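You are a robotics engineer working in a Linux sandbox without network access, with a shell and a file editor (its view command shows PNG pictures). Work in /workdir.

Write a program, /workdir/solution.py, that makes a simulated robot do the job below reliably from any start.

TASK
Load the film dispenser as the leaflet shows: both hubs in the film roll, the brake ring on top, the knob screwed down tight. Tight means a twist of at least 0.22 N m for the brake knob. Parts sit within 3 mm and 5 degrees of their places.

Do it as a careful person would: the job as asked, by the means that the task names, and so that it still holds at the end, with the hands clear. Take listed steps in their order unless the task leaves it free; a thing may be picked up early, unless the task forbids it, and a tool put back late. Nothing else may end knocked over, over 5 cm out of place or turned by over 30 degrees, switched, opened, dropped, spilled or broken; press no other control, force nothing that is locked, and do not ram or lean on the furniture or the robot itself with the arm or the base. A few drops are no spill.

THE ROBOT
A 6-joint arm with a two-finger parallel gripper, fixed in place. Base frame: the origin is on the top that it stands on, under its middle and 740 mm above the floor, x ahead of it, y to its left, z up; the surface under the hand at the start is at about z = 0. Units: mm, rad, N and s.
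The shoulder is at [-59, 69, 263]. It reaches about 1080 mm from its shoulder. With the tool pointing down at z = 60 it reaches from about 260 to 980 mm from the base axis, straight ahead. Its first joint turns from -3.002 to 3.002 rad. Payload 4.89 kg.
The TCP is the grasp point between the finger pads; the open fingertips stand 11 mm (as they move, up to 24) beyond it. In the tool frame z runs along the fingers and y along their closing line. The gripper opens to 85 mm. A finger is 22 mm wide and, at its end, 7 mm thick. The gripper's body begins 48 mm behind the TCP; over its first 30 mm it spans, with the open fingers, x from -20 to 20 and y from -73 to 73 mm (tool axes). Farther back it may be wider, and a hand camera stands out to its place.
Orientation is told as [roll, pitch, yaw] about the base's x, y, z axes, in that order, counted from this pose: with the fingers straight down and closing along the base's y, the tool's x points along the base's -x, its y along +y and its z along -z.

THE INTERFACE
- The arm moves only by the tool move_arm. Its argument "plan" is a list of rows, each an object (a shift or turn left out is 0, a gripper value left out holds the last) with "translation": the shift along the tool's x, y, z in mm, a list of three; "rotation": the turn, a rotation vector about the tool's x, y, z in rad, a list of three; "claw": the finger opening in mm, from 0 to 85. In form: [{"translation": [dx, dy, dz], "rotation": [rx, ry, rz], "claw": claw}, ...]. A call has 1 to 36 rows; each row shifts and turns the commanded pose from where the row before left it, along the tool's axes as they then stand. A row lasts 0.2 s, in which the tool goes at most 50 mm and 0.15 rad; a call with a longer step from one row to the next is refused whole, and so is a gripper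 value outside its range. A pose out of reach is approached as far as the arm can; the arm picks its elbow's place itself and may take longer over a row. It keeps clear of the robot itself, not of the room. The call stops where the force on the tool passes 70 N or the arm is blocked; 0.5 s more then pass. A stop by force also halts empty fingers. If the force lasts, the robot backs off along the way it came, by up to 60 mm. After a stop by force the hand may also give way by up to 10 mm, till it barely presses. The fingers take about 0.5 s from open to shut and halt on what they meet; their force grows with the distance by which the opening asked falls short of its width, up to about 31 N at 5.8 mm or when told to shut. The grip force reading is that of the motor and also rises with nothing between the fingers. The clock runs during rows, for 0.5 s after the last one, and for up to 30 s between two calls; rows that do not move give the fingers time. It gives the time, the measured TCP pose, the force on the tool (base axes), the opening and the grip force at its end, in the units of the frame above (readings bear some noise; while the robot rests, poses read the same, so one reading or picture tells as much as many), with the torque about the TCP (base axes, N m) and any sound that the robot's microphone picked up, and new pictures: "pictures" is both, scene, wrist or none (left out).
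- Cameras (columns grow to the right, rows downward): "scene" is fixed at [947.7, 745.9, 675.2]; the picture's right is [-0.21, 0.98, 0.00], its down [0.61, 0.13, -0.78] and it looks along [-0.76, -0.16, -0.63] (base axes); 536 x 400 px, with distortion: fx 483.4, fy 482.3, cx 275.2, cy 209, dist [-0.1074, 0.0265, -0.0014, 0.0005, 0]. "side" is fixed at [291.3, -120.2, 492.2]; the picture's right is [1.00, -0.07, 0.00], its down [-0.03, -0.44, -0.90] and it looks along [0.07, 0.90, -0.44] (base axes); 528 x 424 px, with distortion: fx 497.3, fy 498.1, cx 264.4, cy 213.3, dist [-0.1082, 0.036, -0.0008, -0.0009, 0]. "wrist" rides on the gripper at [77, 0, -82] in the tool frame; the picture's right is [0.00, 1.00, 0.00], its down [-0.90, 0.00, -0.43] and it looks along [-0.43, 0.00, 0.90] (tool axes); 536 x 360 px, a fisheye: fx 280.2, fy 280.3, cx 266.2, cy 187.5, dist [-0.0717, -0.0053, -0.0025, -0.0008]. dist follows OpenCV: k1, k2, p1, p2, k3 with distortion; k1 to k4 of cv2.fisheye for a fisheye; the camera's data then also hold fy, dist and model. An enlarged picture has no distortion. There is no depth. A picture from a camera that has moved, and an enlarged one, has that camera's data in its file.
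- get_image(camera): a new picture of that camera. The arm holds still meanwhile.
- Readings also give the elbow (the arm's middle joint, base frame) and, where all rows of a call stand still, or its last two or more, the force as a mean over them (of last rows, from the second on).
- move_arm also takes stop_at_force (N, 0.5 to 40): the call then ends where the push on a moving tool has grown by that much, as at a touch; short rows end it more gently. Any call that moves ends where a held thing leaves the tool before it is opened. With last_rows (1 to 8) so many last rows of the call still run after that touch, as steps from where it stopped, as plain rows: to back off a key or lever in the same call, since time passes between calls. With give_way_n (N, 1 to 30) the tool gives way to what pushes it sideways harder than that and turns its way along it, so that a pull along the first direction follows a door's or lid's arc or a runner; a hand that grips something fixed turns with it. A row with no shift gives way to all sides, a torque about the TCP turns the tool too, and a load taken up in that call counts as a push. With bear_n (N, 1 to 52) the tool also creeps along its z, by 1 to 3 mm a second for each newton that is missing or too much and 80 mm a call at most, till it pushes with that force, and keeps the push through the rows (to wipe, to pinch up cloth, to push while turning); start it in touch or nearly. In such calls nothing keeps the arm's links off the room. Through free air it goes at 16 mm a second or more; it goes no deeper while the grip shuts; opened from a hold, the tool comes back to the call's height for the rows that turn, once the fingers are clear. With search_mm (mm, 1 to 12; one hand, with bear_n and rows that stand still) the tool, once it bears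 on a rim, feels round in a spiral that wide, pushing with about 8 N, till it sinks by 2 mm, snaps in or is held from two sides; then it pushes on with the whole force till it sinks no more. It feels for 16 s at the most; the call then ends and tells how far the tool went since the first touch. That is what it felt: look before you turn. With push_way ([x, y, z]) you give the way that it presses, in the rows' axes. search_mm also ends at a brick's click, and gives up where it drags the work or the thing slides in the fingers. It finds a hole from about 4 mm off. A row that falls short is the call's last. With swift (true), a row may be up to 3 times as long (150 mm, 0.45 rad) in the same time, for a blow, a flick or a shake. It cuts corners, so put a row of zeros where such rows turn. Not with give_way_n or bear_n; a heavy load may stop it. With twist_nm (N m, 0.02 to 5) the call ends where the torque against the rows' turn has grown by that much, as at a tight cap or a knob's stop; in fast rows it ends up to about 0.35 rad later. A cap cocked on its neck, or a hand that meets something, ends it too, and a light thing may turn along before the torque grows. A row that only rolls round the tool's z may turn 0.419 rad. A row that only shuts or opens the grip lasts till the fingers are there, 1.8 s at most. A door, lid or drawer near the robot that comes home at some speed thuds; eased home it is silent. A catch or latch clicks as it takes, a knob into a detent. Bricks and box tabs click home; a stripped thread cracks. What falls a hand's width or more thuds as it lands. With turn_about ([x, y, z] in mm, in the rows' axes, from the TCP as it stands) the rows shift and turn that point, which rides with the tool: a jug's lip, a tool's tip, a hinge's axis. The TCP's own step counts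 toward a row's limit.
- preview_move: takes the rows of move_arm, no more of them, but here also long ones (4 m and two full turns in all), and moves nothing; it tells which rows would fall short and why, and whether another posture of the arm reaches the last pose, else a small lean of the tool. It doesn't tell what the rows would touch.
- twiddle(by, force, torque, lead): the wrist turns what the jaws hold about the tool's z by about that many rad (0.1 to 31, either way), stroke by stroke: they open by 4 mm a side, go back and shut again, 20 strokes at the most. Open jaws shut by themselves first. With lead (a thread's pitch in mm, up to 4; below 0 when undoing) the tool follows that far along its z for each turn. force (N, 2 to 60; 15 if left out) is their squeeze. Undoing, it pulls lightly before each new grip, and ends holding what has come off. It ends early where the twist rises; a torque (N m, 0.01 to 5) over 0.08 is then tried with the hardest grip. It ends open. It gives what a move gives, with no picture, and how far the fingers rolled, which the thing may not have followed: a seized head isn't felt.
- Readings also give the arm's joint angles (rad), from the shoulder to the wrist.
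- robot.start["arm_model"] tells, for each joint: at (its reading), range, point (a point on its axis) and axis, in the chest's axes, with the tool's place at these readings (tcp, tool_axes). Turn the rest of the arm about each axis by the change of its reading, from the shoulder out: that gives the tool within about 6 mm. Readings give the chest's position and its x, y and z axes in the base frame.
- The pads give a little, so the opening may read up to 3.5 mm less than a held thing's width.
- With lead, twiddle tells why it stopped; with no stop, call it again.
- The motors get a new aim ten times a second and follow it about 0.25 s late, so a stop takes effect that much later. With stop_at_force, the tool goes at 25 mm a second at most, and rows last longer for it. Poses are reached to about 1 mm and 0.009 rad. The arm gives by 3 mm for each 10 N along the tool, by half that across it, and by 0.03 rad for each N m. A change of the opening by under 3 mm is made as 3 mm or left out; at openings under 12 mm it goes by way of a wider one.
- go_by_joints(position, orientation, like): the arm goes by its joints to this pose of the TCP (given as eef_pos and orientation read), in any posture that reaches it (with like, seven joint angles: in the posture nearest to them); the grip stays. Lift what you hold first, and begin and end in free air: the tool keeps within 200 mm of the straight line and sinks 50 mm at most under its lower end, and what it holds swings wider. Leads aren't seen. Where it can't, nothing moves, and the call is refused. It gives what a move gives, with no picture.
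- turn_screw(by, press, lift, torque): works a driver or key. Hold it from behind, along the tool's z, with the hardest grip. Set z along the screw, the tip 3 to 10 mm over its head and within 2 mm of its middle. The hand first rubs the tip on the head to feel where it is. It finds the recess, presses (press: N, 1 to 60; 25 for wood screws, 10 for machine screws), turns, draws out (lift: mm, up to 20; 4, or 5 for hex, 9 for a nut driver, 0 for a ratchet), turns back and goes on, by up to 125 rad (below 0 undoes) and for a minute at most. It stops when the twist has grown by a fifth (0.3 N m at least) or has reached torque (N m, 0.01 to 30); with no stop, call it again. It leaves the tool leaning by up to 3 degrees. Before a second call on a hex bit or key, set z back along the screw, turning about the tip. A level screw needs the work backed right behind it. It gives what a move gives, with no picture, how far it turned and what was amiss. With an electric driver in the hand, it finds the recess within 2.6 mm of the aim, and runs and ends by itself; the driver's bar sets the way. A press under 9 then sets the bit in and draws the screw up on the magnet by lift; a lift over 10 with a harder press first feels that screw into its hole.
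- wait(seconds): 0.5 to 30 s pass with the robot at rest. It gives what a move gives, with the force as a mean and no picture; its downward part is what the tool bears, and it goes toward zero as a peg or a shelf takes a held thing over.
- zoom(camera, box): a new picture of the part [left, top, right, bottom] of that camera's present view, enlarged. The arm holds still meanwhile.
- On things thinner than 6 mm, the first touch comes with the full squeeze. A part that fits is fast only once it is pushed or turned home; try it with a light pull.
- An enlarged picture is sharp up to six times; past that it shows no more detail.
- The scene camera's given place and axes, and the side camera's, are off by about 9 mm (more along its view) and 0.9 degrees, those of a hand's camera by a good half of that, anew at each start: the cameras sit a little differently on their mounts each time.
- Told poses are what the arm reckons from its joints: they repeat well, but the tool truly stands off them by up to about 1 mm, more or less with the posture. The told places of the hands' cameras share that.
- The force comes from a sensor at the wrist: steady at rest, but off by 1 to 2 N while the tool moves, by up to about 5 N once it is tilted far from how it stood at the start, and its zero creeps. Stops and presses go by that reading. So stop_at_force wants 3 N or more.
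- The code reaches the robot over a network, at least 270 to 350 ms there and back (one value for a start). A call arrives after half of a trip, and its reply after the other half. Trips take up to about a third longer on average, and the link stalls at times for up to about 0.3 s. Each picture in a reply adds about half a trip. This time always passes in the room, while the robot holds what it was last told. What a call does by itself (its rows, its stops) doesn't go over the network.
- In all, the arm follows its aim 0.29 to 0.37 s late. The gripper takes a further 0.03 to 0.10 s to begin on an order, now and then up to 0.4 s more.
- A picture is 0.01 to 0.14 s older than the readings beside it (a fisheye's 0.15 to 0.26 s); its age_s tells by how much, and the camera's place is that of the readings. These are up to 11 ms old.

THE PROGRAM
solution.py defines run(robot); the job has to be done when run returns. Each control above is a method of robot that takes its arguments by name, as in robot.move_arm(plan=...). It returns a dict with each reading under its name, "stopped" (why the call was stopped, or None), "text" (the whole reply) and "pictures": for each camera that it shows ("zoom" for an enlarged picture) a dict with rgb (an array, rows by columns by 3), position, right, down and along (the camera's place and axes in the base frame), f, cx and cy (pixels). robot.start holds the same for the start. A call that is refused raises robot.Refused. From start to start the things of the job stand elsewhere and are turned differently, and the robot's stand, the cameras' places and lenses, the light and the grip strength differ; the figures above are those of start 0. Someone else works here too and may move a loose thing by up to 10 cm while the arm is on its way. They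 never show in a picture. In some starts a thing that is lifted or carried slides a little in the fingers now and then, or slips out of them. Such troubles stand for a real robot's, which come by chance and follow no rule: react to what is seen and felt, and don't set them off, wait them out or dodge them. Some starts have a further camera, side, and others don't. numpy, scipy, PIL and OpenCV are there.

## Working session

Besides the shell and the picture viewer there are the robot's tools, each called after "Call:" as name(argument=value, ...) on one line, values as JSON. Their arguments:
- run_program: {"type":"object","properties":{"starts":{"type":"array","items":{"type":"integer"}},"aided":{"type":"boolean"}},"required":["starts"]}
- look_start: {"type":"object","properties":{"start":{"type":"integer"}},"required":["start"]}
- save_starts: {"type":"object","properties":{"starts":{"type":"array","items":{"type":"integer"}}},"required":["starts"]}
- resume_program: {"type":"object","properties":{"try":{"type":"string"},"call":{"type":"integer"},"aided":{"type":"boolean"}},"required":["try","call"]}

Start 0 reads:
time_s: 0.0
eef_pos: [228.3, 557.3, 358.9]
orientation: [0.0, 0.0, 0.0]
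force: [0.0, 0.0, 0.0]
wrist_torque: [0.0, 0.0, 0.0]
grip_width: 85.2
gripper_force: 0.1
joint angles: [1.045, 0.195, 0.0, 1.578, 1.773, 1.571, 1.045]
elbow: [95.1, 74.8, 680.0]
chest position: [-0.1, -0.1, 263.0]
chest axes: [[1.0, 0.0, 0.0], [0.0, 1.0, 0.0], [0.0, 0.0, 1.0]]
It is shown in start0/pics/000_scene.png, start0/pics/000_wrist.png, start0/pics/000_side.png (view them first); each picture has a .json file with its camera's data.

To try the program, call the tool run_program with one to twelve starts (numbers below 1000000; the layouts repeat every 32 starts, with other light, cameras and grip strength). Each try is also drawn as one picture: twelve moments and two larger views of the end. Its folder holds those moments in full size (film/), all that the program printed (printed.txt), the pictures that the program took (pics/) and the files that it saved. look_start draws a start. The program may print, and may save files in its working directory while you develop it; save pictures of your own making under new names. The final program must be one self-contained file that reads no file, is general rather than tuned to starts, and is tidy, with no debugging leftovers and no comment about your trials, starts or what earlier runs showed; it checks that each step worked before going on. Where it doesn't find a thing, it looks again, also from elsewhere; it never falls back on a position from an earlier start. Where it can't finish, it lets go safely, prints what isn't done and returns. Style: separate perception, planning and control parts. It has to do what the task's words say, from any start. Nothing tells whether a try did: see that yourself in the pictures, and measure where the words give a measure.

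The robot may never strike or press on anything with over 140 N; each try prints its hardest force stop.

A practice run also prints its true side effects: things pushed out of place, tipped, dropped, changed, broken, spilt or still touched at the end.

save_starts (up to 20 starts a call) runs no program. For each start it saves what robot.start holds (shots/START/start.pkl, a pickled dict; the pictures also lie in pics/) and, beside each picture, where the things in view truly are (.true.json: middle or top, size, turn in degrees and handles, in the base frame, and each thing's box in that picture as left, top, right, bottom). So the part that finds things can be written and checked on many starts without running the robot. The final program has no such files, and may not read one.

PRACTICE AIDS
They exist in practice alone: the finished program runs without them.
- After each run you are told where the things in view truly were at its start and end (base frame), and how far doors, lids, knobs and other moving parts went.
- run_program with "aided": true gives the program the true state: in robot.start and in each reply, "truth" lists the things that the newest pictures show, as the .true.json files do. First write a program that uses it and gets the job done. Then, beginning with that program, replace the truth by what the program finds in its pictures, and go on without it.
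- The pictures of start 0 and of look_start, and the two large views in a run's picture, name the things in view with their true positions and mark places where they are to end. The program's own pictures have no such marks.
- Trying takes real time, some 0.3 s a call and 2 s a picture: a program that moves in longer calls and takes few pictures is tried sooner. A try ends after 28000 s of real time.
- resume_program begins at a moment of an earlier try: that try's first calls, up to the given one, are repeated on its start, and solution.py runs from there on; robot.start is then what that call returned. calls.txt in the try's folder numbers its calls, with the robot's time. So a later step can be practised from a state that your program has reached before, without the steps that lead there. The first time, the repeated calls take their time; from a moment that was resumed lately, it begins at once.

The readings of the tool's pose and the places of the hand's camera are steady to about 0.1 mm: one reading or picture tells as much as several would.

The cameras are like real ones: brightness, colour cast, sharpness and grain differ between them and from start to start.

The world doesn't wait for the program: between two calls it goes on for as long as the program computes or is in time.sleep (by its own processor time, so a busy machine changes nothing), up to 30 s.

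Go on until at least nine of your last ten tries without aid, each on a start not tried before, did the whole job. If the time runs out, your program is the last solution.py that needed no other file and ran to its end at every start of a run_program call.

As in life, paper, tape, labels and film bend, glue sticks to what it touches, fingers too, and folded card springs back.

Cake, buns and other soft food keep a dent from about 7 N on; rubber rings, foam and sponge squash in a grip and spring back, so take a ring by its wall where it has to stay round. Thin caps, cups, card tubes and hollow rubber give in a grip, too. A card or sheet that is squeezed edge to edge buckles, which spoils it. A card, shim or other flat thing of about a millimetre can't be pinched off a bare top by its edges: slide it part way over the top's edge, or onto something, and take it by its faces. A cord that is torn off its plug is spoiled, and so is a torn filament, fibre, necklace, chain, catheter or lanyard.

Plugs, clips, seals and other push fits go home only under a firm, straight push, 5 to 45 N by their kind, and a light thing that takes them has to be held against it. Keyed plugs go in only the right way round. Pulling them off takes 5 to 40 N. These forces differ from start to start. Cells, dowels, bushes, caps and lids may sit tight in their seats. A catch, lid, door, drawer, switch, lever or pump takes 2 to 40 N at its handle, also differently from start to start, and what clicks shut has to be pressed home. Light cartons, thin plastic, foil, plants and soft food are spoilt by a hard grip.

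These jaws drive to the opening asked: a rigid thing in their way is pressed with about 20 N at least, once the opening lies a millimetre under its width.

```bash
cd /workdir; ls -laR . | head -50; for f in start0/pics/*.json; do echo $f; cat $f; echo; done; nproc; free -g; python3 -c "import cv2, scipy, numpy; print(cv2.__version__, scipy.__version__, numpy.__version__)"
```

```text
.:
total 16
drwxr-xr-x  4 agent agent 4096 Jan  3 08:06 .
drwxr-xr-x 22 root  root  4096 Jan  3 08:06 ..
drwxr-xr-x  2 agent agent 4096 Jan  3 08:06 pics
drwxr-xr-x  3 agent agent 4096 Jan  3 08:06 start0

./pics:
total 8
drwxr-xr-x 2 agent agent 4096 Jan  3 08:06 .
drwxr-xr-x 4 agent agent 4096 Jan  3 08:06 ..

./start0:
total 12
drwxr-xr-x 3 agent agent 4096 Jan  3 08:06 .
drwxr-xr-x 4 agent agent 4096 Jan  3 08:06 ..
drwxr-xr-x 2 agent agent 4096 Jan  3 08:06 pics

./start0/pics:
total 848
drwxr-xr-x 2 agent agent   4096 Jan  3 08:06 .
drwxr-xr-x 3 agent agent   4096 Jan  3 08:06 ..
-rw-r--r-- 1 agent agent    274 Jan  1  1970 000_scene.json
-rw-r--r-- 1 agent agent 281512 Jan  1  1970 000_scene.png
-rw-r--r-- 1 agent agent    274 Jan  1  1970 000_side.json
-rw-r--r-- 1 agent agent 310583 Jan  1  1970 000_side.png
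-rw-r--r-- 1 agent agent    267 Jan  1  1970 000_wrist.json
-rw-r--r-- 1 agent agent 250647 Jan  1  1970 000_wrist.png
start0/pics/000_scene.json
{"position": [947.7, 745.9, 675.2], "right": [-0.2091, 0.9779, 0.0], "down": [0.6147, 0.1314, -0.7777], "along": [-0.7605, -0.1626, -0.6286], "f": 483.4, "cx": 275.2, "cy": 209.0, "fy": 482.3, "dist": [-0.1074, 0.0265, -0.0014, 0.0005, 0], "model": "radial", "age_s": 0.017}
start0/pics/000_side.json
{"position": [291.3, -120.2, 492.2], "right": [0.9972, -0.0749, 0.0], "down": [-0.033, -0.4393, -0.8977], "along": [0.0672, 0.8952, -0.4405], "f": 497.3, "cx": 264.4, "cy": 213.3, "fy": 498.1, "dist": [-0.1082, 0.036, -0.0008, -0.0009, 0], "model": "radial", "age_s": 0.034}
start0/pics/000_wrist.json
{"position": [150.7, 556.6, 440.7], "right": [-0.0001, 1.0, 0.0013], "down": [0.9028, -0.0005, 0.43], "along": [0.43, 0.0011, -0.9028], "f": 280.2, "cx": 266.2, "cy": 187.5, "fy": 280.3, "dist": [-0.0717, -0.0053, -0.0025, -0.0008], "model": "fisheye", "age_s": 0.18}
2
               total        used        free      shared  buff/cache   available
Mem:               3           0           3           0           0           3
Swap:              0           0           0
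4.12.0 1.16.1 2.3.5
```

View /workdir/start0/pics/000_scene.png

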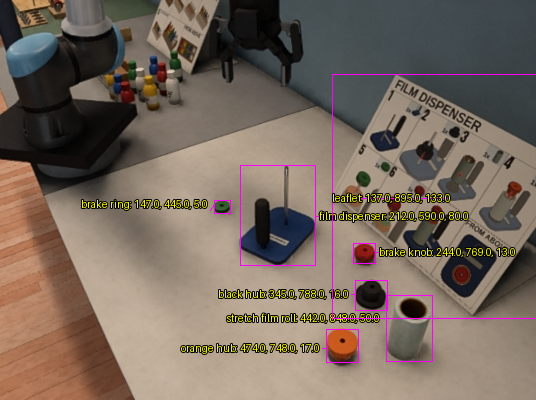

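View /workdir/start0/pics/000_wrist.png

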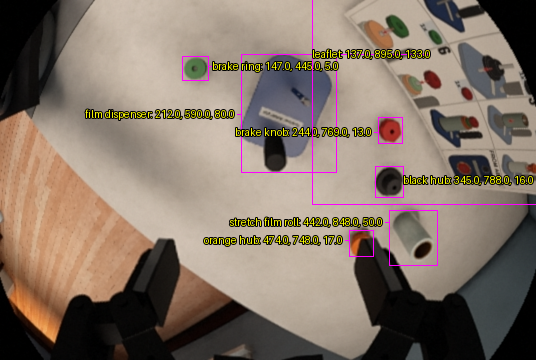

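View /workdir/start0/pics/000_side.png

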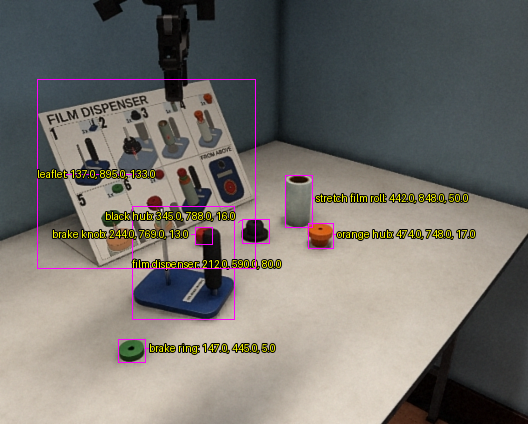

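Call:
save_starts(starts=[0,1,2,3,4,5,6,7,8,9,10,11,12,13,14,15,16,17,18,19])

```text
shots/0: start.pkl, pics/000_scene.true.json, pics/000_wrist.true.json, pics/000_side.true.json
shots/1: start.pkl, pics/000_scene.true.json, pics/000_wrist.true.json, pics/000_side.true.json
shots/2: start.pkl, pics/000_scene.true.json, pics/000_wrist.true.json, pics/000_side.true.json
shots/3: start.pkl, pics/000_scene.true.json, pics/000_wrist.true.json, pics/000_side.true.json
shots/4: start.pkl, pics/000_scene.true.json, pics/000_wrist.true.json, pics/000_side.true.json
shots/5: start.pkl, pics/000_scene.true.json, pics/000_wrist.true.json, pics/000_side.true.json
shots/6: start.pkl, pics/000_scene.true.json, pics/000_wrist.true.json, pics/000_side.true.json
shots/7: start.pkl, pics/000_scene.true.json, pics/000_wrist.true.json, pics/000_side.true.json
shots/8: start.pkl, pics/000_scene.true.json, pics/000_wrist.true.json, pics/000_side.true.json
shots/9: start.pkl, pics/000_scene.true.json, pics/000_wrist.true.json, pics/000_side.true.json
shots/10: start.pkl, pics/000_scene.true.json, pics/000_wrist.true.json, pics/000_side.true.json
shots/11: start.pkl, pics/000_scene.true.json, pics/000_wrist.true.json, pics/000_side.true.json
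shots/12: start.pkl, pics/000_scene.true.json, pics/000_wrist.true.json, pics/000_side.true.json
shots/13: start.pkl, pics/000_scene.true.json, pics/000_wrist.true.json, pics/000_side.true.json
shots/14: start.pkl, pics/000_scene.true.json, pics/000_wrist.true.json, pics/000_side.true.json
shots/15: start.pkl, pics/000_scene.true.json, pics/000_wrist.true.json, pics/000_side.true.json
shots/16: start.pkl, pics/000_scene.true.json, pics/000_wrist.true.json, pics/000_side.true.json
shots/17: start.pkl, pics/000_scene.true.json, pics/000_wrist.true.json, pics/000_side.true.json
shots/18: start.pkl, pics/000_scene.true.json, pics/000_wrist.true.json, pics/000_side.true.json
shots/19: start.pkl, pics/000_scene.true.json, pics/000_wrist.true.json, pics/000_side.true.json
```

```bash
cd /workdir; ls shots/0 shots/0/pics; cat shots/0/pics/000_scene.true.json; echo; python3 -c "
import pickle
d=pickle.load(open('shots/0/start.pkl','rb'))
for k,v in d.items():
    if k=='pictures':
        for c,p in v.items():
            print(c,{kk:(vv if kk!='rgb' else vv.shape) for kk,vv in p.items()})
    else: print(k,v)
"
```

```text
shots/0:
pics
start.pkl

shots/0/pics:
000_scene.json
000_scene.png
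000_scene.true.json
000_side.json
000_side.png
000_side.true.json
000_wrist.json
000_wrist.png
000_wrist.true.json
{"time_s": 0.0, "things": [{"name": "film dispenser", "centre": [212.0, 590.0, 80.0], "size": [110.0, 155.0, 160.0], "yaw": -112.0, "tilt": 0, "foot_top_z": [0.0, 161.0], "box": [240, 165, 315, 265]}, {"name": "black hub", "centre": [345.0, 788.0, 16.0], "size": [56.0, 56.0, 32.0], "yaw": -149.0, "tilt": 0, "foot_top_z": [0.0, 32.0], "box": [355, 280, 387, 310]}, {"name": "stretch film roll", "centre": [442.0, 848.0, 50.0], "size": [56.0, 56.0, 100.0], "yaw": 37.0, "tilt": 0, "foot_top_z": [0.0, 100.0], "box": [386, 295, 432, 361]}, {"name": "orange hub", "centre": [474.0, 748.0, 17.0], "size": [50.0, 50.0, 34.0], "yaw": 67.0, "tilt": 0, "foot_top_z": [0.0, 34.0], "box": [326, 329, 358, 362]}, {"name": "brake ring", "centre": [147.0, 445.0, 5.0], "size": [36.0, 36.0, 10.0], "yaw": -84.0, "tilt": 0, "foot_top_z": [0.0, 10.0], "box": [214, 200, 230, 213]}, {"name": "brake knob", "centre": [244.0, 769.0, 13.0], "size": [42.0, 42.0, 25.0], "yaw": 112.0, "tilt": 0, "foot_top_z": [0.0, 25.0], "box": [353, 243, 375, 263]}, {"name": "leaflet", "centre": [137.0, 895.0, 133.0], "size": [420.0, 193.0, 265.0], "yaw": 43.0, "tilt": 0, "foot_top_z": [0.0, 265.0], "box": [332, 74, 562, 318]}]}
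stopped None
text time_s: 0.0
eef_pos: [228.3, 557.3, 358.9]
orientation: [0.0, 0.0, 0.0]
force: [0.0, 0.0, 0.0]
wrist_torque: [0.0, 0.0, 0.0]
grip_width: 85.2
gripper_force: 0.1
joint angles: [1.045, 0.195, 0.0, 1.578, 1.773, 1.571, 1.045]
elbow: [95.1, 74.8, 680.0]
chest position: [-0.1, -0.1, 263.0]
chest axes: [[1.0, 0.0, 0.0], [0.0, 1.0, 0.0], [0.0, 0.0, 1.0]]
time_s 0.0
eef_pos [228.3, 557.3, 358.9]
orientation [0.0, 0.0, 0.0]
force [0.0, 0.0, 0.0]
wrist_torque [0.0, 0.0, 0.0]
grip_width 85.2
gripper_force 0.1
joint angles [1.045, 0.195, 0.0, 1.578, 1.773, 1.571, 1.045]
elbow [95.1, 74.8, 680.0]
chest position [-0.1, -0.1, 263.0]
chest axes [[1.0, 0.0, 0.0], [0.0, 1.0, 0.0], [0.0, 0.0, 1.0]]
scene {'position': array([947.7, 745.9, 675.2]), 'right': array([-0.2091,  0.9779,  0.    ]), 'down': array([ 0.6147,  0.1314, -0.7777]), 'along': array([-0.7605, -0.1626, -0.6286]), 'f': 483.4, 'cx': 275.2, 'cy': 209.0, 'fy': 482.3, 'dist': array([-0.1074,  0.0265, -0.0014,  0.0005,  0.    ]), 'model': 'radial', 'age_s': 0.017, 'rgb': (400, 536, 3)}
wrist {'position': array([150.7, 556.6, 440.7]), 'right': array([-1.0e-04,  1.0e+00,  1.3e-03]), 'down': array([ 9.028e-01, -5.000e-04,  4.300e-01]), 'along': array([ 0.43  ,  0.0011, -0.9028]), 'f': 280.2, 'cx': 266.2, 'cy': 187.5, 'fy': 280.3, 'dist': array([-0.0717, -0.0053, -0.0025, -0.0008]), 'model': 'fisheye', 'age_s': 0.18, 'rgb': (360, 536, 3)}
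side {'position': array([ 291.3, -120.2,  492.2]), 'right': array([ 0.9972, -0.0749,  0.    ]), 'down': array([-0.033 , -0.4393, -0.8977]), 'along': array([ 0.0672,  0.8952, -0.4405]), 'f': 497.3, 'cx': 264.4, 'cy': 213.3, 'fy': 498.1, 'dist': array([-0.1082,  0.036 , -0.0008, -0.0009,  0.    ]), 'model': 'radial', 'age_s': 0.034, 'rgb': (424, 528, 3)}
arm_model {'at': [1.04528, 0.19513, 0.0, 1.57848, 1.77395, 1.57062, 1.04545], 'range': [[-2.96706, 2.96706], [-1.65806, 1.95477], [0.0, 0.0], [0.03491, 2.86234], [-1.15192, 4.76475], [-2.96706, 2.96706], [-3.05433, 3.05433]], 'point': [[60.0, 0.0, 0.0], [-59.4, 69.2, 0.0], [-59.4, 69.2, 0.0], [95.3, 74.8, 417.0], [287.9, 407.0, 338.0], [178.0, 470.7, 338.0], [228.2, 557.2, 238.0]], 'axis': [[0.0, 0.0, 1.0], [-0.8651, 0.5016, 0.0], [0.0, 0.0, 0.0], [-0.8651, 0.5016, 0.0], [0.8651, -0.5016, 0.0], [-0.5016, -0.8651, -0.0002], [0.0, 0.0003, -1.0]], 'slides': [False, False, False, False, False, False, False], 'tcp': [228.2, 557.3, 96.0], 'tool_axes': [[-1.0, 0.0, 0.0], [0.0, 1.0, 0.0003], [0.0, 0.0003, -1.0]]}
```

```bash
cd /workdir; python3 -c "
import pickle,json
for s in range(20):
    d=pickle.load(open(f'shots/{s}/start.pkl','rb'))
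    print(s,d['eef_pos'],d['orientation'],list(d['pictures']), d['pictures']['scene']['position'], d['pictures'].get('side',{}).get('position'))
    T={}
    for c in ['scene','wrist','side']:
        try:
            t=json.load(open(f'shots/{s}/pics/000_{c}.true.json'))
        except Exception as e: continue
        for o in (t if isinstance(t,list) else t.get('things')):
            T[o['name']]=o
    for n,o in sorted(T.items()):
        print('    ',{k:v for k,v in o.items() if k!='box'})
" | head -120
```

```text
0 [228.3, 557.3, 358.9] [0.0, 0.0, 0.0] ['scene', 'wrist', 'side'] [947.7 745.9 675.2] [ 291.3 -120.2  492.2]
     {'name': 'black hub', 'centre': [345.0, 788.0, 16.0], 'size': [56.0, 56.0, 32.0], 'yaw': -149.0, 'tilt': 0, 'foot_top_z': [0.0, 32.0]}
     {'name': 'brake knob', 'centre': [244.0, 769.0, 13.0], 'size': [42.0, 42.0, 25.0], 'yaw': 112.0, 'tilt': 0, 'foot_top_z': [0.0, 25.0]}
     {'name': 'brake ring', 'centre': [147.0, 445.0, 5.0], 'size': [36.0, 36.0, 10.0], 'yaw': -84.0, 'tilt': 0, 'foot_top_z': [0.0, 10.0]}
     {'name': 'film dispenser', 'centre': [212.0, 590.0, 80.0], 'size': [110.0, 155.0, 160.0], 'yaw': -112.0, 'tilt': 0, 'foot_top_z': [0.0, 161.0]}
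     {'name': 'leaflet', 'centre': [137.0, 895.0, 133.0], 'size': [420.0, 193.0, 265.0], 'yaw': 43.0, 'tilt': 0, 'foot_top_z': [0.0, 265.0]}
     {'name': 'orange hub', 'centre': [474.0, 748.0, 17.0], 'size': [50.0, 50.0, 34.0], 'yaw': 67.0, 'tilt': 0, 'foot_top_z': [0.0, 34.0]}
     {'name': 'stretch film roll', 'centre': [442.0, 848.0, 50.0], 'size': [56.0, 56.0, 100.0], 'yaw': 37.0, 'tilt': 0, 'foot_top_z': [0.0, 100.0]}
1 [-36.9, -559.0, 327.1] [0.0, 0.0, 0.0] ['scene', 'wrist', 'side'] [-156.5 -874.2  847.3] [561.7 598.8 423.2]
     {'name': 'black hub', 'centre': [67.0, -521.0, 16.0], 'size': [56.0, 56.0, 32.0], 'yaw': 157.0, 'tilt': 0, 'foot_top_z': [0.0, 32.0]}
     {'name': 'brake knob', 'centre': [109.0, -413.0, 13.0], 'size': [42.0, 42.0, 25.0], 'yaw': 178.0, 'tilt': 0, 'foot_top_z': [0.0, 25.0]}
     {'name': 'brake ring', 'centre': [114.0, -344.0, 5.0], 'size': [36.0, 36.0, 10.0], 'yaw': 161.0, 'tilt': 0, 'foot_top_z': [0.0, 10.0]}
     {'name': 'film dispenser', 'centre': [318.0, -270.0, 80.0], 'size': [110.0, 155.0, 160.0], 'yaw': 165.0, 'tilt': 0, 'foot_top_z': [0.0, 161.0]}
     {'name': 'orange hub', 'centre': [118.0, -733.0, 17.0], 'size': [50.0, 50.0, 34.0], 'yaw': -175.0, 'tilt': 0, 'foot_top_z': [0.0, 34.0]}
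     {'name': 'stretch film roll', 'centre': [244.0, -717.0, 50.0], 'size': [56.0, 56.0, 100.0], 'yaw': -59.0, 'tilt': 0, 'foot_top_z': [0.0, 100.0]}
2 [521.5, -232.7, 323.5] [-0.002, 0.0, 0.0] ['scene', 'wrist', 'side'] [1132.1  -10.   884.2] [-188.3 -715.5  387.8]
     {'name': 'black hub', 'centre': [423.0, 212.0, 16.0], 'size': [56.0, 56.0, 32.0], 'yaw': 153.0, 'tilt': 0, 'foot_top_z': [0.0, 32.0]}
     {'name': 'brake knob', 'centre': [627.0, 262.0, 13.0], 'size': [42.0, 42.0, 25.0], 'yaw': 132.0, 'tilt': 0, 'foot_top_z': [0.0, 25.0]}
     {'name': 'brake ring', 'centre': [794.0, 273.0, 5.0], 'size': [36.0, 36.0, 10.0], 'yaw': 37.0, 'tilt': 0, 'foot_top_z': [0.0, 10.0]}
     {'name': 'film dispenser', 'centre': [670.0, 84.0, 80.0], 'size': [110.0, 155.0, 160.0], 'yaw': -85.0, 'tilt': 0, 'foot_top_z': [0.0, 161.0]}
     {'name': 'orange hub', 'centre': [895.0, 314.0, 17.0], 'size': [50.0, 50.0, 34.0], 'yaw': -17.0, 'tilt': 0, 'foot_top_z': [0.0, 34.0]}
     {'name': 'stretch film roll', 'centre': [815.0, 191.0, 50.0], 'size': [56.0, 56.0, 100.0], 'yaw': -141.0, 'tilt': 0, 'foot_top_z': [0.0, 100.0]}
3 [588.0, -232.2, 268.8] [0.0, 0.0, 0.0] ['scene', 'wrist', 'side'] [1256.5  -49.1  850.1] [ 103.2 -395.4  408.8]
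     {'name': 'black hub', 'centre': [502.0, 184.0, 16.0], 'size': [56.0, 56.0, 32.0], 'yaw': -27.0, 'tilt': 0, 'foot_top_z': [0.0, 32.0]}
     {'name': 'brake knob', 'centre': [800.0, 256.0, 13.0], 'size': [42.0, 42.0, 25.0], 'yaw': 84.0, 'tilt': 0, 'foot_top_z': [0.0, 25.0]}
     {'name': 'brake ring', 'centre': [638.0, 207.0, 5.0], 'size': [36.0, 36.0, 10.0], 'yaw': -67.0, 'tilt': 0, 'foot_top_z': [0.0, 10.0]}
     {'name': 'film dispenser', 'centre': [939.0, 84.0, 80.0], 'size': [110.0, 155.0, 160.0], 'yaw': -146.0, 'tilt': 0, 'foot_top_z': [0.0, 161.0]}
     {'name': 'orange hub', 'centre': [788.0, 154.0, 17.0], 'size': [50.0, 50.0, 34.0], 'yaw': 138.0, 'tilt': 0, 'foot_top_z': [0.0, 34.0]}
     {'name': 'stretch film roll', 'centre': [868.0, 366.0, 50.0], 'size': [56.0, 56.0, 100.0], 'yaw': -33.0, 'tilt': 0, 'foot_top_z': [0.0, 100.0]}
4 [326.6, 355.2, 314.8] [0.0, 0.0, 0.0] ['scene', 'wrist', 'side'] [984.4 703.1 773.6] [ 217.5 -213.1  335.9]
     {'name': 'black hub', 'centre': [332.0, 725.0, 16.0], 'size': [56.0, 56.0, 32.0], 'yaw': -99.0, 'tilt': 0, 'foot_top_z': [0.0, 32.0]}
     {'name': 'brake knob', 'centre': [356.0, 541.0, 13.0], 'size': [42.0, 42.0, 25.0], 'yaw': -166.0, 'tilt': 0, 'foot_top_z': [0.0, 25.0]}
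     {'name': 'brake ring', 'centre': [381.0, 823.0, 5.0], 'size': [36.0, 36.0, 10.0], 'yaw': -127.0, 'tilt': 0, 'foot_top_z': [0.0, 10.0]}
     {'name': 'film dispenser', 'centre': [185.0, 507.0, 80.0], 'size': [110.0, 155.0, 160.0], 'yaw': 54.0, 'tilt': 0, 'foot_top_z': [0.0, 161.0]}
     {'name': 'orange hub', 'centre': [488.0, 841.0, 17.0], 'size': [50.0, 50.0, 34.0], 'yaw': -120.0, 'tilt': 0, 'foot_top_z': [0.0, 34.0]}
     {'name': 'stretch film roll', 'centre': [492.0, 667.0, 50.0], 'size': [56.0, 56.0, 100.0], 'yaw': -17.0, 'tilt': 0, 'foot_top_z': [0.0, 100.0]}
5 [206.6, 606.3, 295.0] [0.0, 0.0, 0.0] ['scene', 'wrist', 'side'] [269.6 -48.8 736.6] [-289.3  207.5  506.9]
     {'name': 'black hub', 'centre': [197.0, 495.0, 16.0], 'size': [56.0, 56.0, 32.0], 'yaw': -67.0, 'tilt': 0, 'foot_top_z': [0.0, 32.0]}
     {'name': 'brake knob', 'centre': [349.0, 638.0, 13.0], 'size': [42.0, 42.0, 25.0], 'yaw': 83.0, 'tilt': 0, 'foot_top_z': [0.0, 25.0]}
     {'name': 'brake ring', 'centre': [346.0, 447.0, 5.0], 'size': [36.0, 36.0, 10.0], 'yaw': 11.0, 'tilt': 0, 'foot_top_z': [0.0, 10.0]}
     {'name': 'film dispenser', 'centre': [266.0, 734.0, 80.0], 'size': [110.0, 155.0, 160.0], 'yaw': 156.0, 'tilt': 0, 'foot_top_z': [0.0, 161.0]}
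     {'name': 'leaflet', 'centre': [49.0, 832.0, 133.0], 'size': [420.0, 193.0, 265.0], 'yaw': 45.0, 'tilt': 0, 'foot_top_z': [0.0, 265.0]}
     {'name': 'orange hub', 'centre': [457.0, 611.0, 17.0], 'size': [50.0, 50.0, 34.0], 'yaw': -117.0, 'tilt': 0, 'foot_top_z': [0.0, 34.0]}
     {'name': 'stretch film roll', 'centre': [403.0, 920.0, 50.0], 'size': [56.0, 56.0, 100.0], 'yaw': 111.0, 'tilt': 0, 'foot_top_z': [0.0, 100.0]}
6 [271.6, -399.2, 355.5] [0.0, -0.002, -0.005] ['scene', 'wrist', 'side'] [-265.6 -871.8  789.6] [539.2 204.1 503.7]
     {'name': 'black hub', 'centre': [270.0, -325.0, 16.0], 'size': [56.0, 56.0, 32.0], 'yaw': 149.0, 'tilt': 0, 'foot_top_z': [0.0, 32.0]}
     {'name': 'brake knob', 'centre': [263.0, -148.0, 13.0], 'size': [42.0, 42.0, 25.0], 'yaw': -105.0, 'tilt': 0, 'foot_top_z': [0.0, 25.0]}
     {'name': 'brake ring', 'centre': [293.0, -236.0, 5.0], 'size': [36.0, 36.0, 10.0], 'yaw': -107.0, 'tilt': 0, 'foot_top_z': [0.0, 10.0]}
     {'name': 'film dispenser', 'centre': [211.0, -527.0, 80.0], 'size': [110.0, 155.0, 160.0], 'yaw': 59.0, 'tilt': 0, 'foot_top_z': [0.0, 161.0]}
     {'name': 'leaflet', 'centre': [475.0, -482.0, 133.0], 'size': [420.0, 193.0, 265.0], 'yaw': -96.0, 'tilt': 0, 'foot_top_z': [0.0, 265.0]}
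     {'name': 'orange hub', 'centre': [56.0, -698.0, 17.0], 'size': [50.0, 50.0, 34.0], 'yaw': 42.0, 'tilt': 0, 'foot_top_z': [0.0, 34.0]}
     {'name': 'stretch film roll', 'centre': [235.0, -799.0, 50.0], 'size': [56.0, 56.0, 100.0], 'yaw': -34.0, 'tilt': 0, 'foot_top_z': [0.0, 100.0]}
7 [631.7, -93.1, 334.1] [0.0, -0.002, -0.002] ['scene', 'wrist', 'side'] [268.7  32.6 806.5] [-265.6  389.8  579.1]
     {'name': 'black hub', 'centre': [654.0, 99.0, 16.0], 'size': [56.0, 56.0, 32.0], 'yaw': 45.0, 'tilt': 0, 'foot_top_z': [0.0, 32.0]}
     {'name': 'brake knob', 'centre': [656.0, 200.0, 13.0], 'size': [42.0, 42.0, 25.0], 'yaw': -128.0, 'tilt': 0, 'foot_top_z': [0.0, 25.0]}
     {'name': 'brake ring', 'centre': [853.0, 100.0, 5.0], 'size': [36.0, 36.0, 10.0], 'yaw': 54.0, 'tilt': 0, 'foot_top_z': [0.0, 10.0]}
     {'name': 'film dispenser', 'centre': [857.0, 267.0, 80.0], 'size': [110.0, 155.0, 160.0], 'yaw': 48.0, 'tilt': 0, 'foot_top_z': [0.0, 161.0]}
     {'name': 'orange hub', 'centre': [1031.0, 198.0, 17.0], 'size': [50.0, 50.0, 34.0], 'yaw': -91.0, 'tilt': 0, 'foot_top_z': [0.0, 34.0]}
     {'name': 'stretch film roll', 'centre': [766.0, 59.0, 50.0], 'size': [56.0, 56.0, 100.0], 'yaw': 109.0, 'tilt': 0, 'foot_top_z': [0.0, 100.0]}
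8 [44.5, -564.9, 276.1] [-0.002, 0.0, 0.0] ['scene', 'wrist', 'side'] [ 397.3 -646.8  717.4] [ 321.4 1089.5  465. ]
     {'name': 'black hub', 'centre': [65.0, -314.0, 16.0], 'size': [56.0, 56.0, 32.0], 'yaw': 92.0, 'tilt': 0, 'foot_top_z': [0.0, 32.0]}
     {'name': 'brake knob', 'centre': [259.0, -263.0, 13.0], 'size': [42.0, 42.0, 25.0], 'yaw': 114.0, 'tilt': 0, 'foot_top_z': [0.0, 25.0]}
     {'name': 'brake ring', 'centre': [334.0, -226.0, 5.0], 'size': [36.0, 36.0, 10.0], 'yaw': 100.0, 'tilt': 0, 'foot_top_z': [0.0, 10.0]}
     {'name': 'film dispenser', 'centre': [244.0, -414.0, 80.0], 'size': [110.0, 155.0, 160.0], 'yaw': 86.0, 'tilt': 0, 'foot_top_z': [0.0, 161.0]}
     {'name': 'orange hub', 'centre': [104.0, -535.0, 17.0], 'size': [50.0, 50.0, 34.0], 'yaw': -108.0, 'tilt': 0, 'foot_top_z': [0.0, 34.0]}
     {'name': 'stretch film roll', 'centre': [256.0, -786.0, 50.0], 'size': [56.0, 56.0, 100.0], 'yaw': -64.0, 'tilt': 0, 'foot_top_z': [0.0, 100.0]}
9 [193.8, 450.5, 313.8] [0.0, 0.0, 0.0] ['scene', 'wrist', 'side'] [ 487.  -196.2  669.8] [ 937.1 -497.5  378.9]
     {'name': 'black hub', 'centre': [190.0, 189.0, 16.0], 'size': [56.0, 56.0, 32.0], 'yaw': -152.0, 'tilt': 0, 'foot_top_z': [0.0, 32.0]}
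     {'name': 'brake knob', 'centre': [266.0, 397.0, 13.0], 'size': [42.0, 42.0, 25.0], 'yaw': -86.0, 'tilt': 0, 'foot_top_z': [0.0, 25.0]}
     {'name': 'brake ring', 'centre': [226.0, 581.0, 5.0], 'size': [36.0, 36.0, 10.0], 'yaw': 87.0, 'tilt': 0, 'foot_top_z': [0.0, 10.0]}
     {'name': 'film dispenser', 'centre': [74.0, 560.0, 80.0], 'size': [110.0, 155.0, 160.0], 'yaw': -35.0, 'tilt': 0, 'foot_top_z': [0.0, 161.0]}
     {'name': 'leaflet', 'centre': [-141.0, 487.0, 133.0], 'size': [420.0, 193.0, 265.0], 'yaw': 91.0, 'tilt': 0, 'foot_top_z': [0.0, 265.0]}
     {'name': 'orange hub', 'centre': [133.0, 277.0, 17.0], 'size': [50.0, 50.0, 34.0], 'yaw': -161.0, 'tilt': 0, 'foot_top_z': [0.0, 34.0]}
     {'name': 'stretch film roll', 'centre': [272.0, 700.0, 50.0], 'size': [56.0, 56.0, 100.0], 'yaw': -2.0, 'tilt': 0, 'foot_top_z': [0.0, 100.0]}
10 [422.1, 294.3, 258.2] [0.0, 0.0, 0.0] ['scene', 'wrist', 'side'] [-111.   188.9  593.7] [ 445.3 -139.5  310.3]
     {'name': 'black hub', 'centre': [460.0, 415.0, 16.0], 'size': [56.0, 56.0, 32.0], 'yaw': 134.0, 'tilt': 0, 'foot_top_z': [0.0, 32.0]}
     {'name': 'brake knob', 'centre': [295.0, 630.0, 13.0], 'size': [42.0, 42.0, 25.0], 'yaw': -20.0, 'tilt': 0, 'foot_top_z': [0.0, 25.0]}
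     {'name': 'brake ring', 'centre': [319.0, 530.0, 5.0], 'size': [36.0, 36.0, 10.0], 'yaw': -41.0, 'tilt': 0, 'foot_top_z': [0.0, 10.0]}
     {'name': 'film dispenser', 'centre': [355.0, 808.0, 80.0], 'size': [110.0, 155.0, 160.0], 'yaw': -109.0, 'tilt': 0, 'foot_top_z': [0.0, 161.0]}
     {'name': 'orange hub', 'centre': [592.0, 691.0, 17.0], 'size': [50.0, 50.0, 34.0], 'yaw': -26.0, 'tilt': 0, 'foot_top_z': [0.0, 34.0]}
     {'name': 'stretch film roll', 'centre': [558.0, 857.0, 50.0], 'size': [56.0, 56.0, 100.0], 'yaw': 167.0, 'tilt': 0, 'foot_top_z': [0.0, 100.0]}
11 [438.8, 53.8, 314.6] [0.0, 0.0, -0.002] ['scene', 'wrist', 'side'] [ 400.6 -959.6  632.8] [213.2 554.3 525.4]
     {'name': 'black hub', 'centre': [361.0, 122.0, 16.0], 'size': [56.0, 56.0, 32.0], 'yaw': -77.0, 'tilt': 0, 'foot_top_z': [0.0, 32.0]}
     {'name': 'brake knob', 'centre': [487.0, -43.0, 13.0], 'size': [42.0, 42.0, 25.0], 'yaw': 47.0, 'tilt': 0, 'foot_top_z': [0.0, 25.0]}
     {'name': 'brake ring', 'centre': [599.0, -133.0, 5.0], 'size': [36.0, 36.0, 10.0], 'yaw': -118.0, 'tilt': 0, 'foot_top_z': [0.0, 10.0]}
     {'name': 'film dispenser', 'centre': [398.0, -294.0, 80.0], 'size': [110.0, 155.0, 160.0], 'yaw': 40.0, 'tilt': 0, 'foot_top_z': [0.0, 161.0]}
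     {'name': 'leaflet', 'centre': [682.0, 91.0, 133.0], 'size': [420.0, 193.0, 265.0], 'yaw': -47.0, 'tilt': 0, 'foot_top_z': [0.0, 265.0]}
     {'name': 'orange hub', 'centre': [768.0, -269.0, 17.0], 'size': [50.0, 50.0, 34.0], 'yaw': -139.0, 'tilt': 0, 'foot_top_z': [0.0, 34.0]}
     {'name': 'stretch film roll', 'centre': [502.0, -186.0, 50.0], 'size': [56.0, 56.0, 100.0], 'yaw': 51.0, 'tilt': 0, 'foot_top_z': [0.0, 100.0]}
12 [-158.6, -759.2, 320.7] [0.0, 0.0, 0.0] ['scene', 'wrist', 'side'] [465.5 163.9 690.4] [  17.6 -643.3 1038.6]
     {'name': 'black hub', 'centre': [295.0, -667.0, 16.0], 'size': [56.0, 56.0, 32.0], 'yaw': -101.0, 'tilt': 0, 'foot_top_z': [0.0, 32.0]}
     {'name': 'brake knob', 'centre': [308.0, -148.0, 13.0], 'size': [42.0, 42.0, 25.0], 'yaw': 82.0, 'tilt': 0, 'foot_top_z': [0.0, 25.0]}
     {'name': 'brake ring', 'centre': [291.0, -327.0, 5.0], 'size': [36.0, 36.0, 10.0], 'yaw': -174.0, 'tilt': 0, 'foot_top_z': [0.0, 10.0]}
     {'name': 'film dispenser', 'centre': [285.0, -439.0, 80.0], 'size': [110.0, 155.0, 160.0], 'yaw': 82.0, 'tilt': 0, 'foot_top_z': [0.0, 161.0]}
     {'name': 'orange hub', 'centre': [192.0, -567.0, 17.0], 'size': [50.0, 50.0, 34.0], 'yaw': 110.0, 'tilt': 0, 'foot_top_z': [0.0, 34.0]}
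     {'name': 'stretch film roll', 'centre': [250.0, -796.0, 50.0], 'size': [56.0, 56.0, 100.0], 'yaw': -113.0, 'tilt': 0, 'foot_top_z': [0.0, 100.0]}
13 [129.1, 538.7, 310.2] [0.0, 0.0, 0.0] ['scene', 'wrist', 'side'] [1071.9  702.1  629. ] [173.6 -74.7 460.6]
     {'name': 'black hub', 'centre': [279.0, 653.0, 16.0], 'size': [56.0, 56.0, 32.0], 'yaw': -60.0, 'tilt': 0, 'foot_top_z': [0.0, 32.0]}
     {'name': 'brake knob', 'centre': [213.0, 505.0, 13.0], 'size': [42.0, 42.0, 25.0], 'yaw': 8.0, 'tilt': 0, 'foot_top_z': [0.0, 25.0]}
     {'name': 'brake ring', 'centre': [147.0, 537.0, 5.0], 'size': [36.0, 36.0, 10.0], 'yaw': -150.0, 'tilt': 0, 'foot_top_z': [0.0, 10.0]}
     {'name': 'film dispenser', 'centre': [487.0, 711.0, 80.0], 'size': [110.0, 155.0, 160.0], 'yaw': 176.0, 'tilt': 0, 'foot_top_z': [0.0, 161.0]}
     {'name': 'orange hub', 'centre': [615.0, 782.0, 17.0], 'size': [50.0, 50.0, 34.0], 'yaw': 31.0, 'tilt': 0, 'foot_top_z': [0.0, 34.0]}
     {'name': 'stretch film roll', 'centre': [367.0, 822.0, 50.0], 'size': [56.0, 56.0, 100.0], 'yaw': -119.0, 'tilt': 0, 'foot_top_z': [0.0, 100.0]}
14 [429.2, 156.3, 279.6] [0.0, 0.0, 0.0] ['scene', 'wrist', 'side'] [186.8 485.5 761. ] [1001.3   49.6  990.4]
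     {'name': 'black hub', 'centre': [641.0, 126.0, 16.0], 'size': [56.0, 56.0, 32.0], 'yaw': -27.0, 'tilt': 0, 'foot_top_z': [0.0, 32.0]}
     {'name': 'brake knob', 'centre': [457.0, 304.0, 13.0], 'size': [42.0, 42.0, 25.0], 'yaw': 153.0, 'tilt': 0, 'foot_top_z': [0.0, 25.0]}
     {'name': 'brake ring', 'centre': [755.0, 171.0, 5.0], 'size': [36.0, 36.0, 10.0], 'yaw': -47.0, 'tilt': 0, 'foot_top_z': [0.0, 10.0]}
     {'name': 'film dispenser', 'centre': [877.0, 328.0, 80.0], 'size': [110.0, 155.0, 160.0], 'yaw': -65.0, 'tilt': 0, 'foot_top_z': [0.0, 161.0]}
     {'name': 'orange hub', 'centre': [842.0, 184.0, 17.0], 'size': [50.0, 50.0, 34.0], 'yaw': 120.0, 'tilt': 0, 'foot_top_z': [0.0, 34.0]}
     {'name': 'stretch film roll', 'centre': [1029.0, 155.0, 50.0], 'size': [56.0, 56.0, 100.0], 'yaw': 22.0, 'tilt': 0, 'foot_top_z': [0.0, 100.0]}
15 [471.4, -217.2, 281.9] [0.0, 0.0, -0.002] ['scene', 'wrist', 'side'] [-110.7   72.3  618.4] [ 456.3 -542.3 1298. ]
     {'name': 'black hub', 'centre': [397.0, -67.0, 16.0], 'size': [56.0, 56.0, 32.0], 'yaw': 35.0, 'tilt': 0, 'foot_top_z': [0.0, 32.0]}
     {'name': 'brake knob', 'centre': [251.0, -233.0, 13.0], 'size': [42.0, 42.0, 25.0], 'yaw': 97.0, 'tilt': 0, 'foot_top_z': [0.0, 25.0]}
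     {'name': 'brake ring', 'centre': [578.0, -68.0, 5.0], 'size': [36.0, 36.0, 10.0], 'yaw': 157.0, 'tilt': 0, 'foot_top_z': [0.0, 10.0]}
     {'name': 'film dispenser', 'centre': [470.0, -239.0, 80.0], 'size': [110.0, 155.0, 160.0], 'yaw': -3.0, 'tilt': 0, 'foot_top_z': [0.0, 161.0]}
     {'name': 'leaflet', 'centre': [773.0, 5.0, 133.0], 'size': [420.0, 193.0, 265.0], 'yaw': -42.0, 'tilt': 0, 'foot_top_z': [0.0, 265.0]}
     {'name': 'orange hub', 'centre': [693.0, -301.0, 17.0], 'size': [50.0, 50.0, 34.0], 'yaw': -130.0, 'tilt': 0, 'foot_top_z': [0.0, 34.0]}
     {'name': 'stretch film roll', 'centre': [593.0, -365.0, 50.0], 'size': [56.0, 56.0, 100.0], 'yaw': -114.0, 'tilt': 0, 'foot_top_z': [0.0, 100.0]}
16 [476.1, -286.5, 277.3] [0.0, 0.0, 0.0] ['scene', 'wrist', 'side'] [1222.7 -476.3  746.3] [ -43.5 -267.3  436.5]
     {'name': 'black hub', 'centre': [602.0, 278.0, 16.0], 'size': [56.0, 56.0, 32.0], 'yaw': 134.0, 'tilt': 0, 'foot_top_z': [0.0, 32.0]}
```

```bash
cd /workdir; mkdir -p dev; cat > dev/mont.py <<'E'
import pickle,sys,cv2,numpy as np
def mont(ims,cols,w,h):
    rows=(len(ims)+cols-1)//cols
    M=np.zeros((rows*h,cols*w,3),np.uint8)
    for i,im in enumerate(ims):
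        s=min(w/im.shape[1],h/im.shape[0]); im=cv2.resize(im,None,fx=s,fy=s,interpolation=cv2.INTER_AREA if s<1 else cv2.INTER_CUBIC)[:h,:w]
        M[i//cols*h:i//cols*h+im.shape[0],i%cols*w:i%cols*w+im.shape[1]]=im
    return M
if __name__=='__main__':
    cam=sys.argv[1]; ims=[]
    for s in map(int,sys.argv[2:]):
        d=pickle.load(open(f'shots/{s}/start.pkl','rb'))
        if cam not in d['pictures']: continue
        im=d['pictures'][cam]['rgb'][:,:,::-1].copy()
        cv2.putText(im,str(s),(5,25),0,0.9,(0,255,255),2); ims.append(im)
    cv2.imwrite(f'dev/m_{cam}.png',mont(ims,4,500,375))
E
python3 dev/mont.py scene 0 1 2 3 4 5 6 7 8 9 10 11 12 13 14 15; python3 dev/mont.py wrist 0 1 2 3 4 5 6 7 8 9 10 11 12 13 14 15;  python3 dev/mont.py side 0 1 2 3 4 5 6 7 8 9 10 11 12 13 14 15
```

```text
(no output)
```

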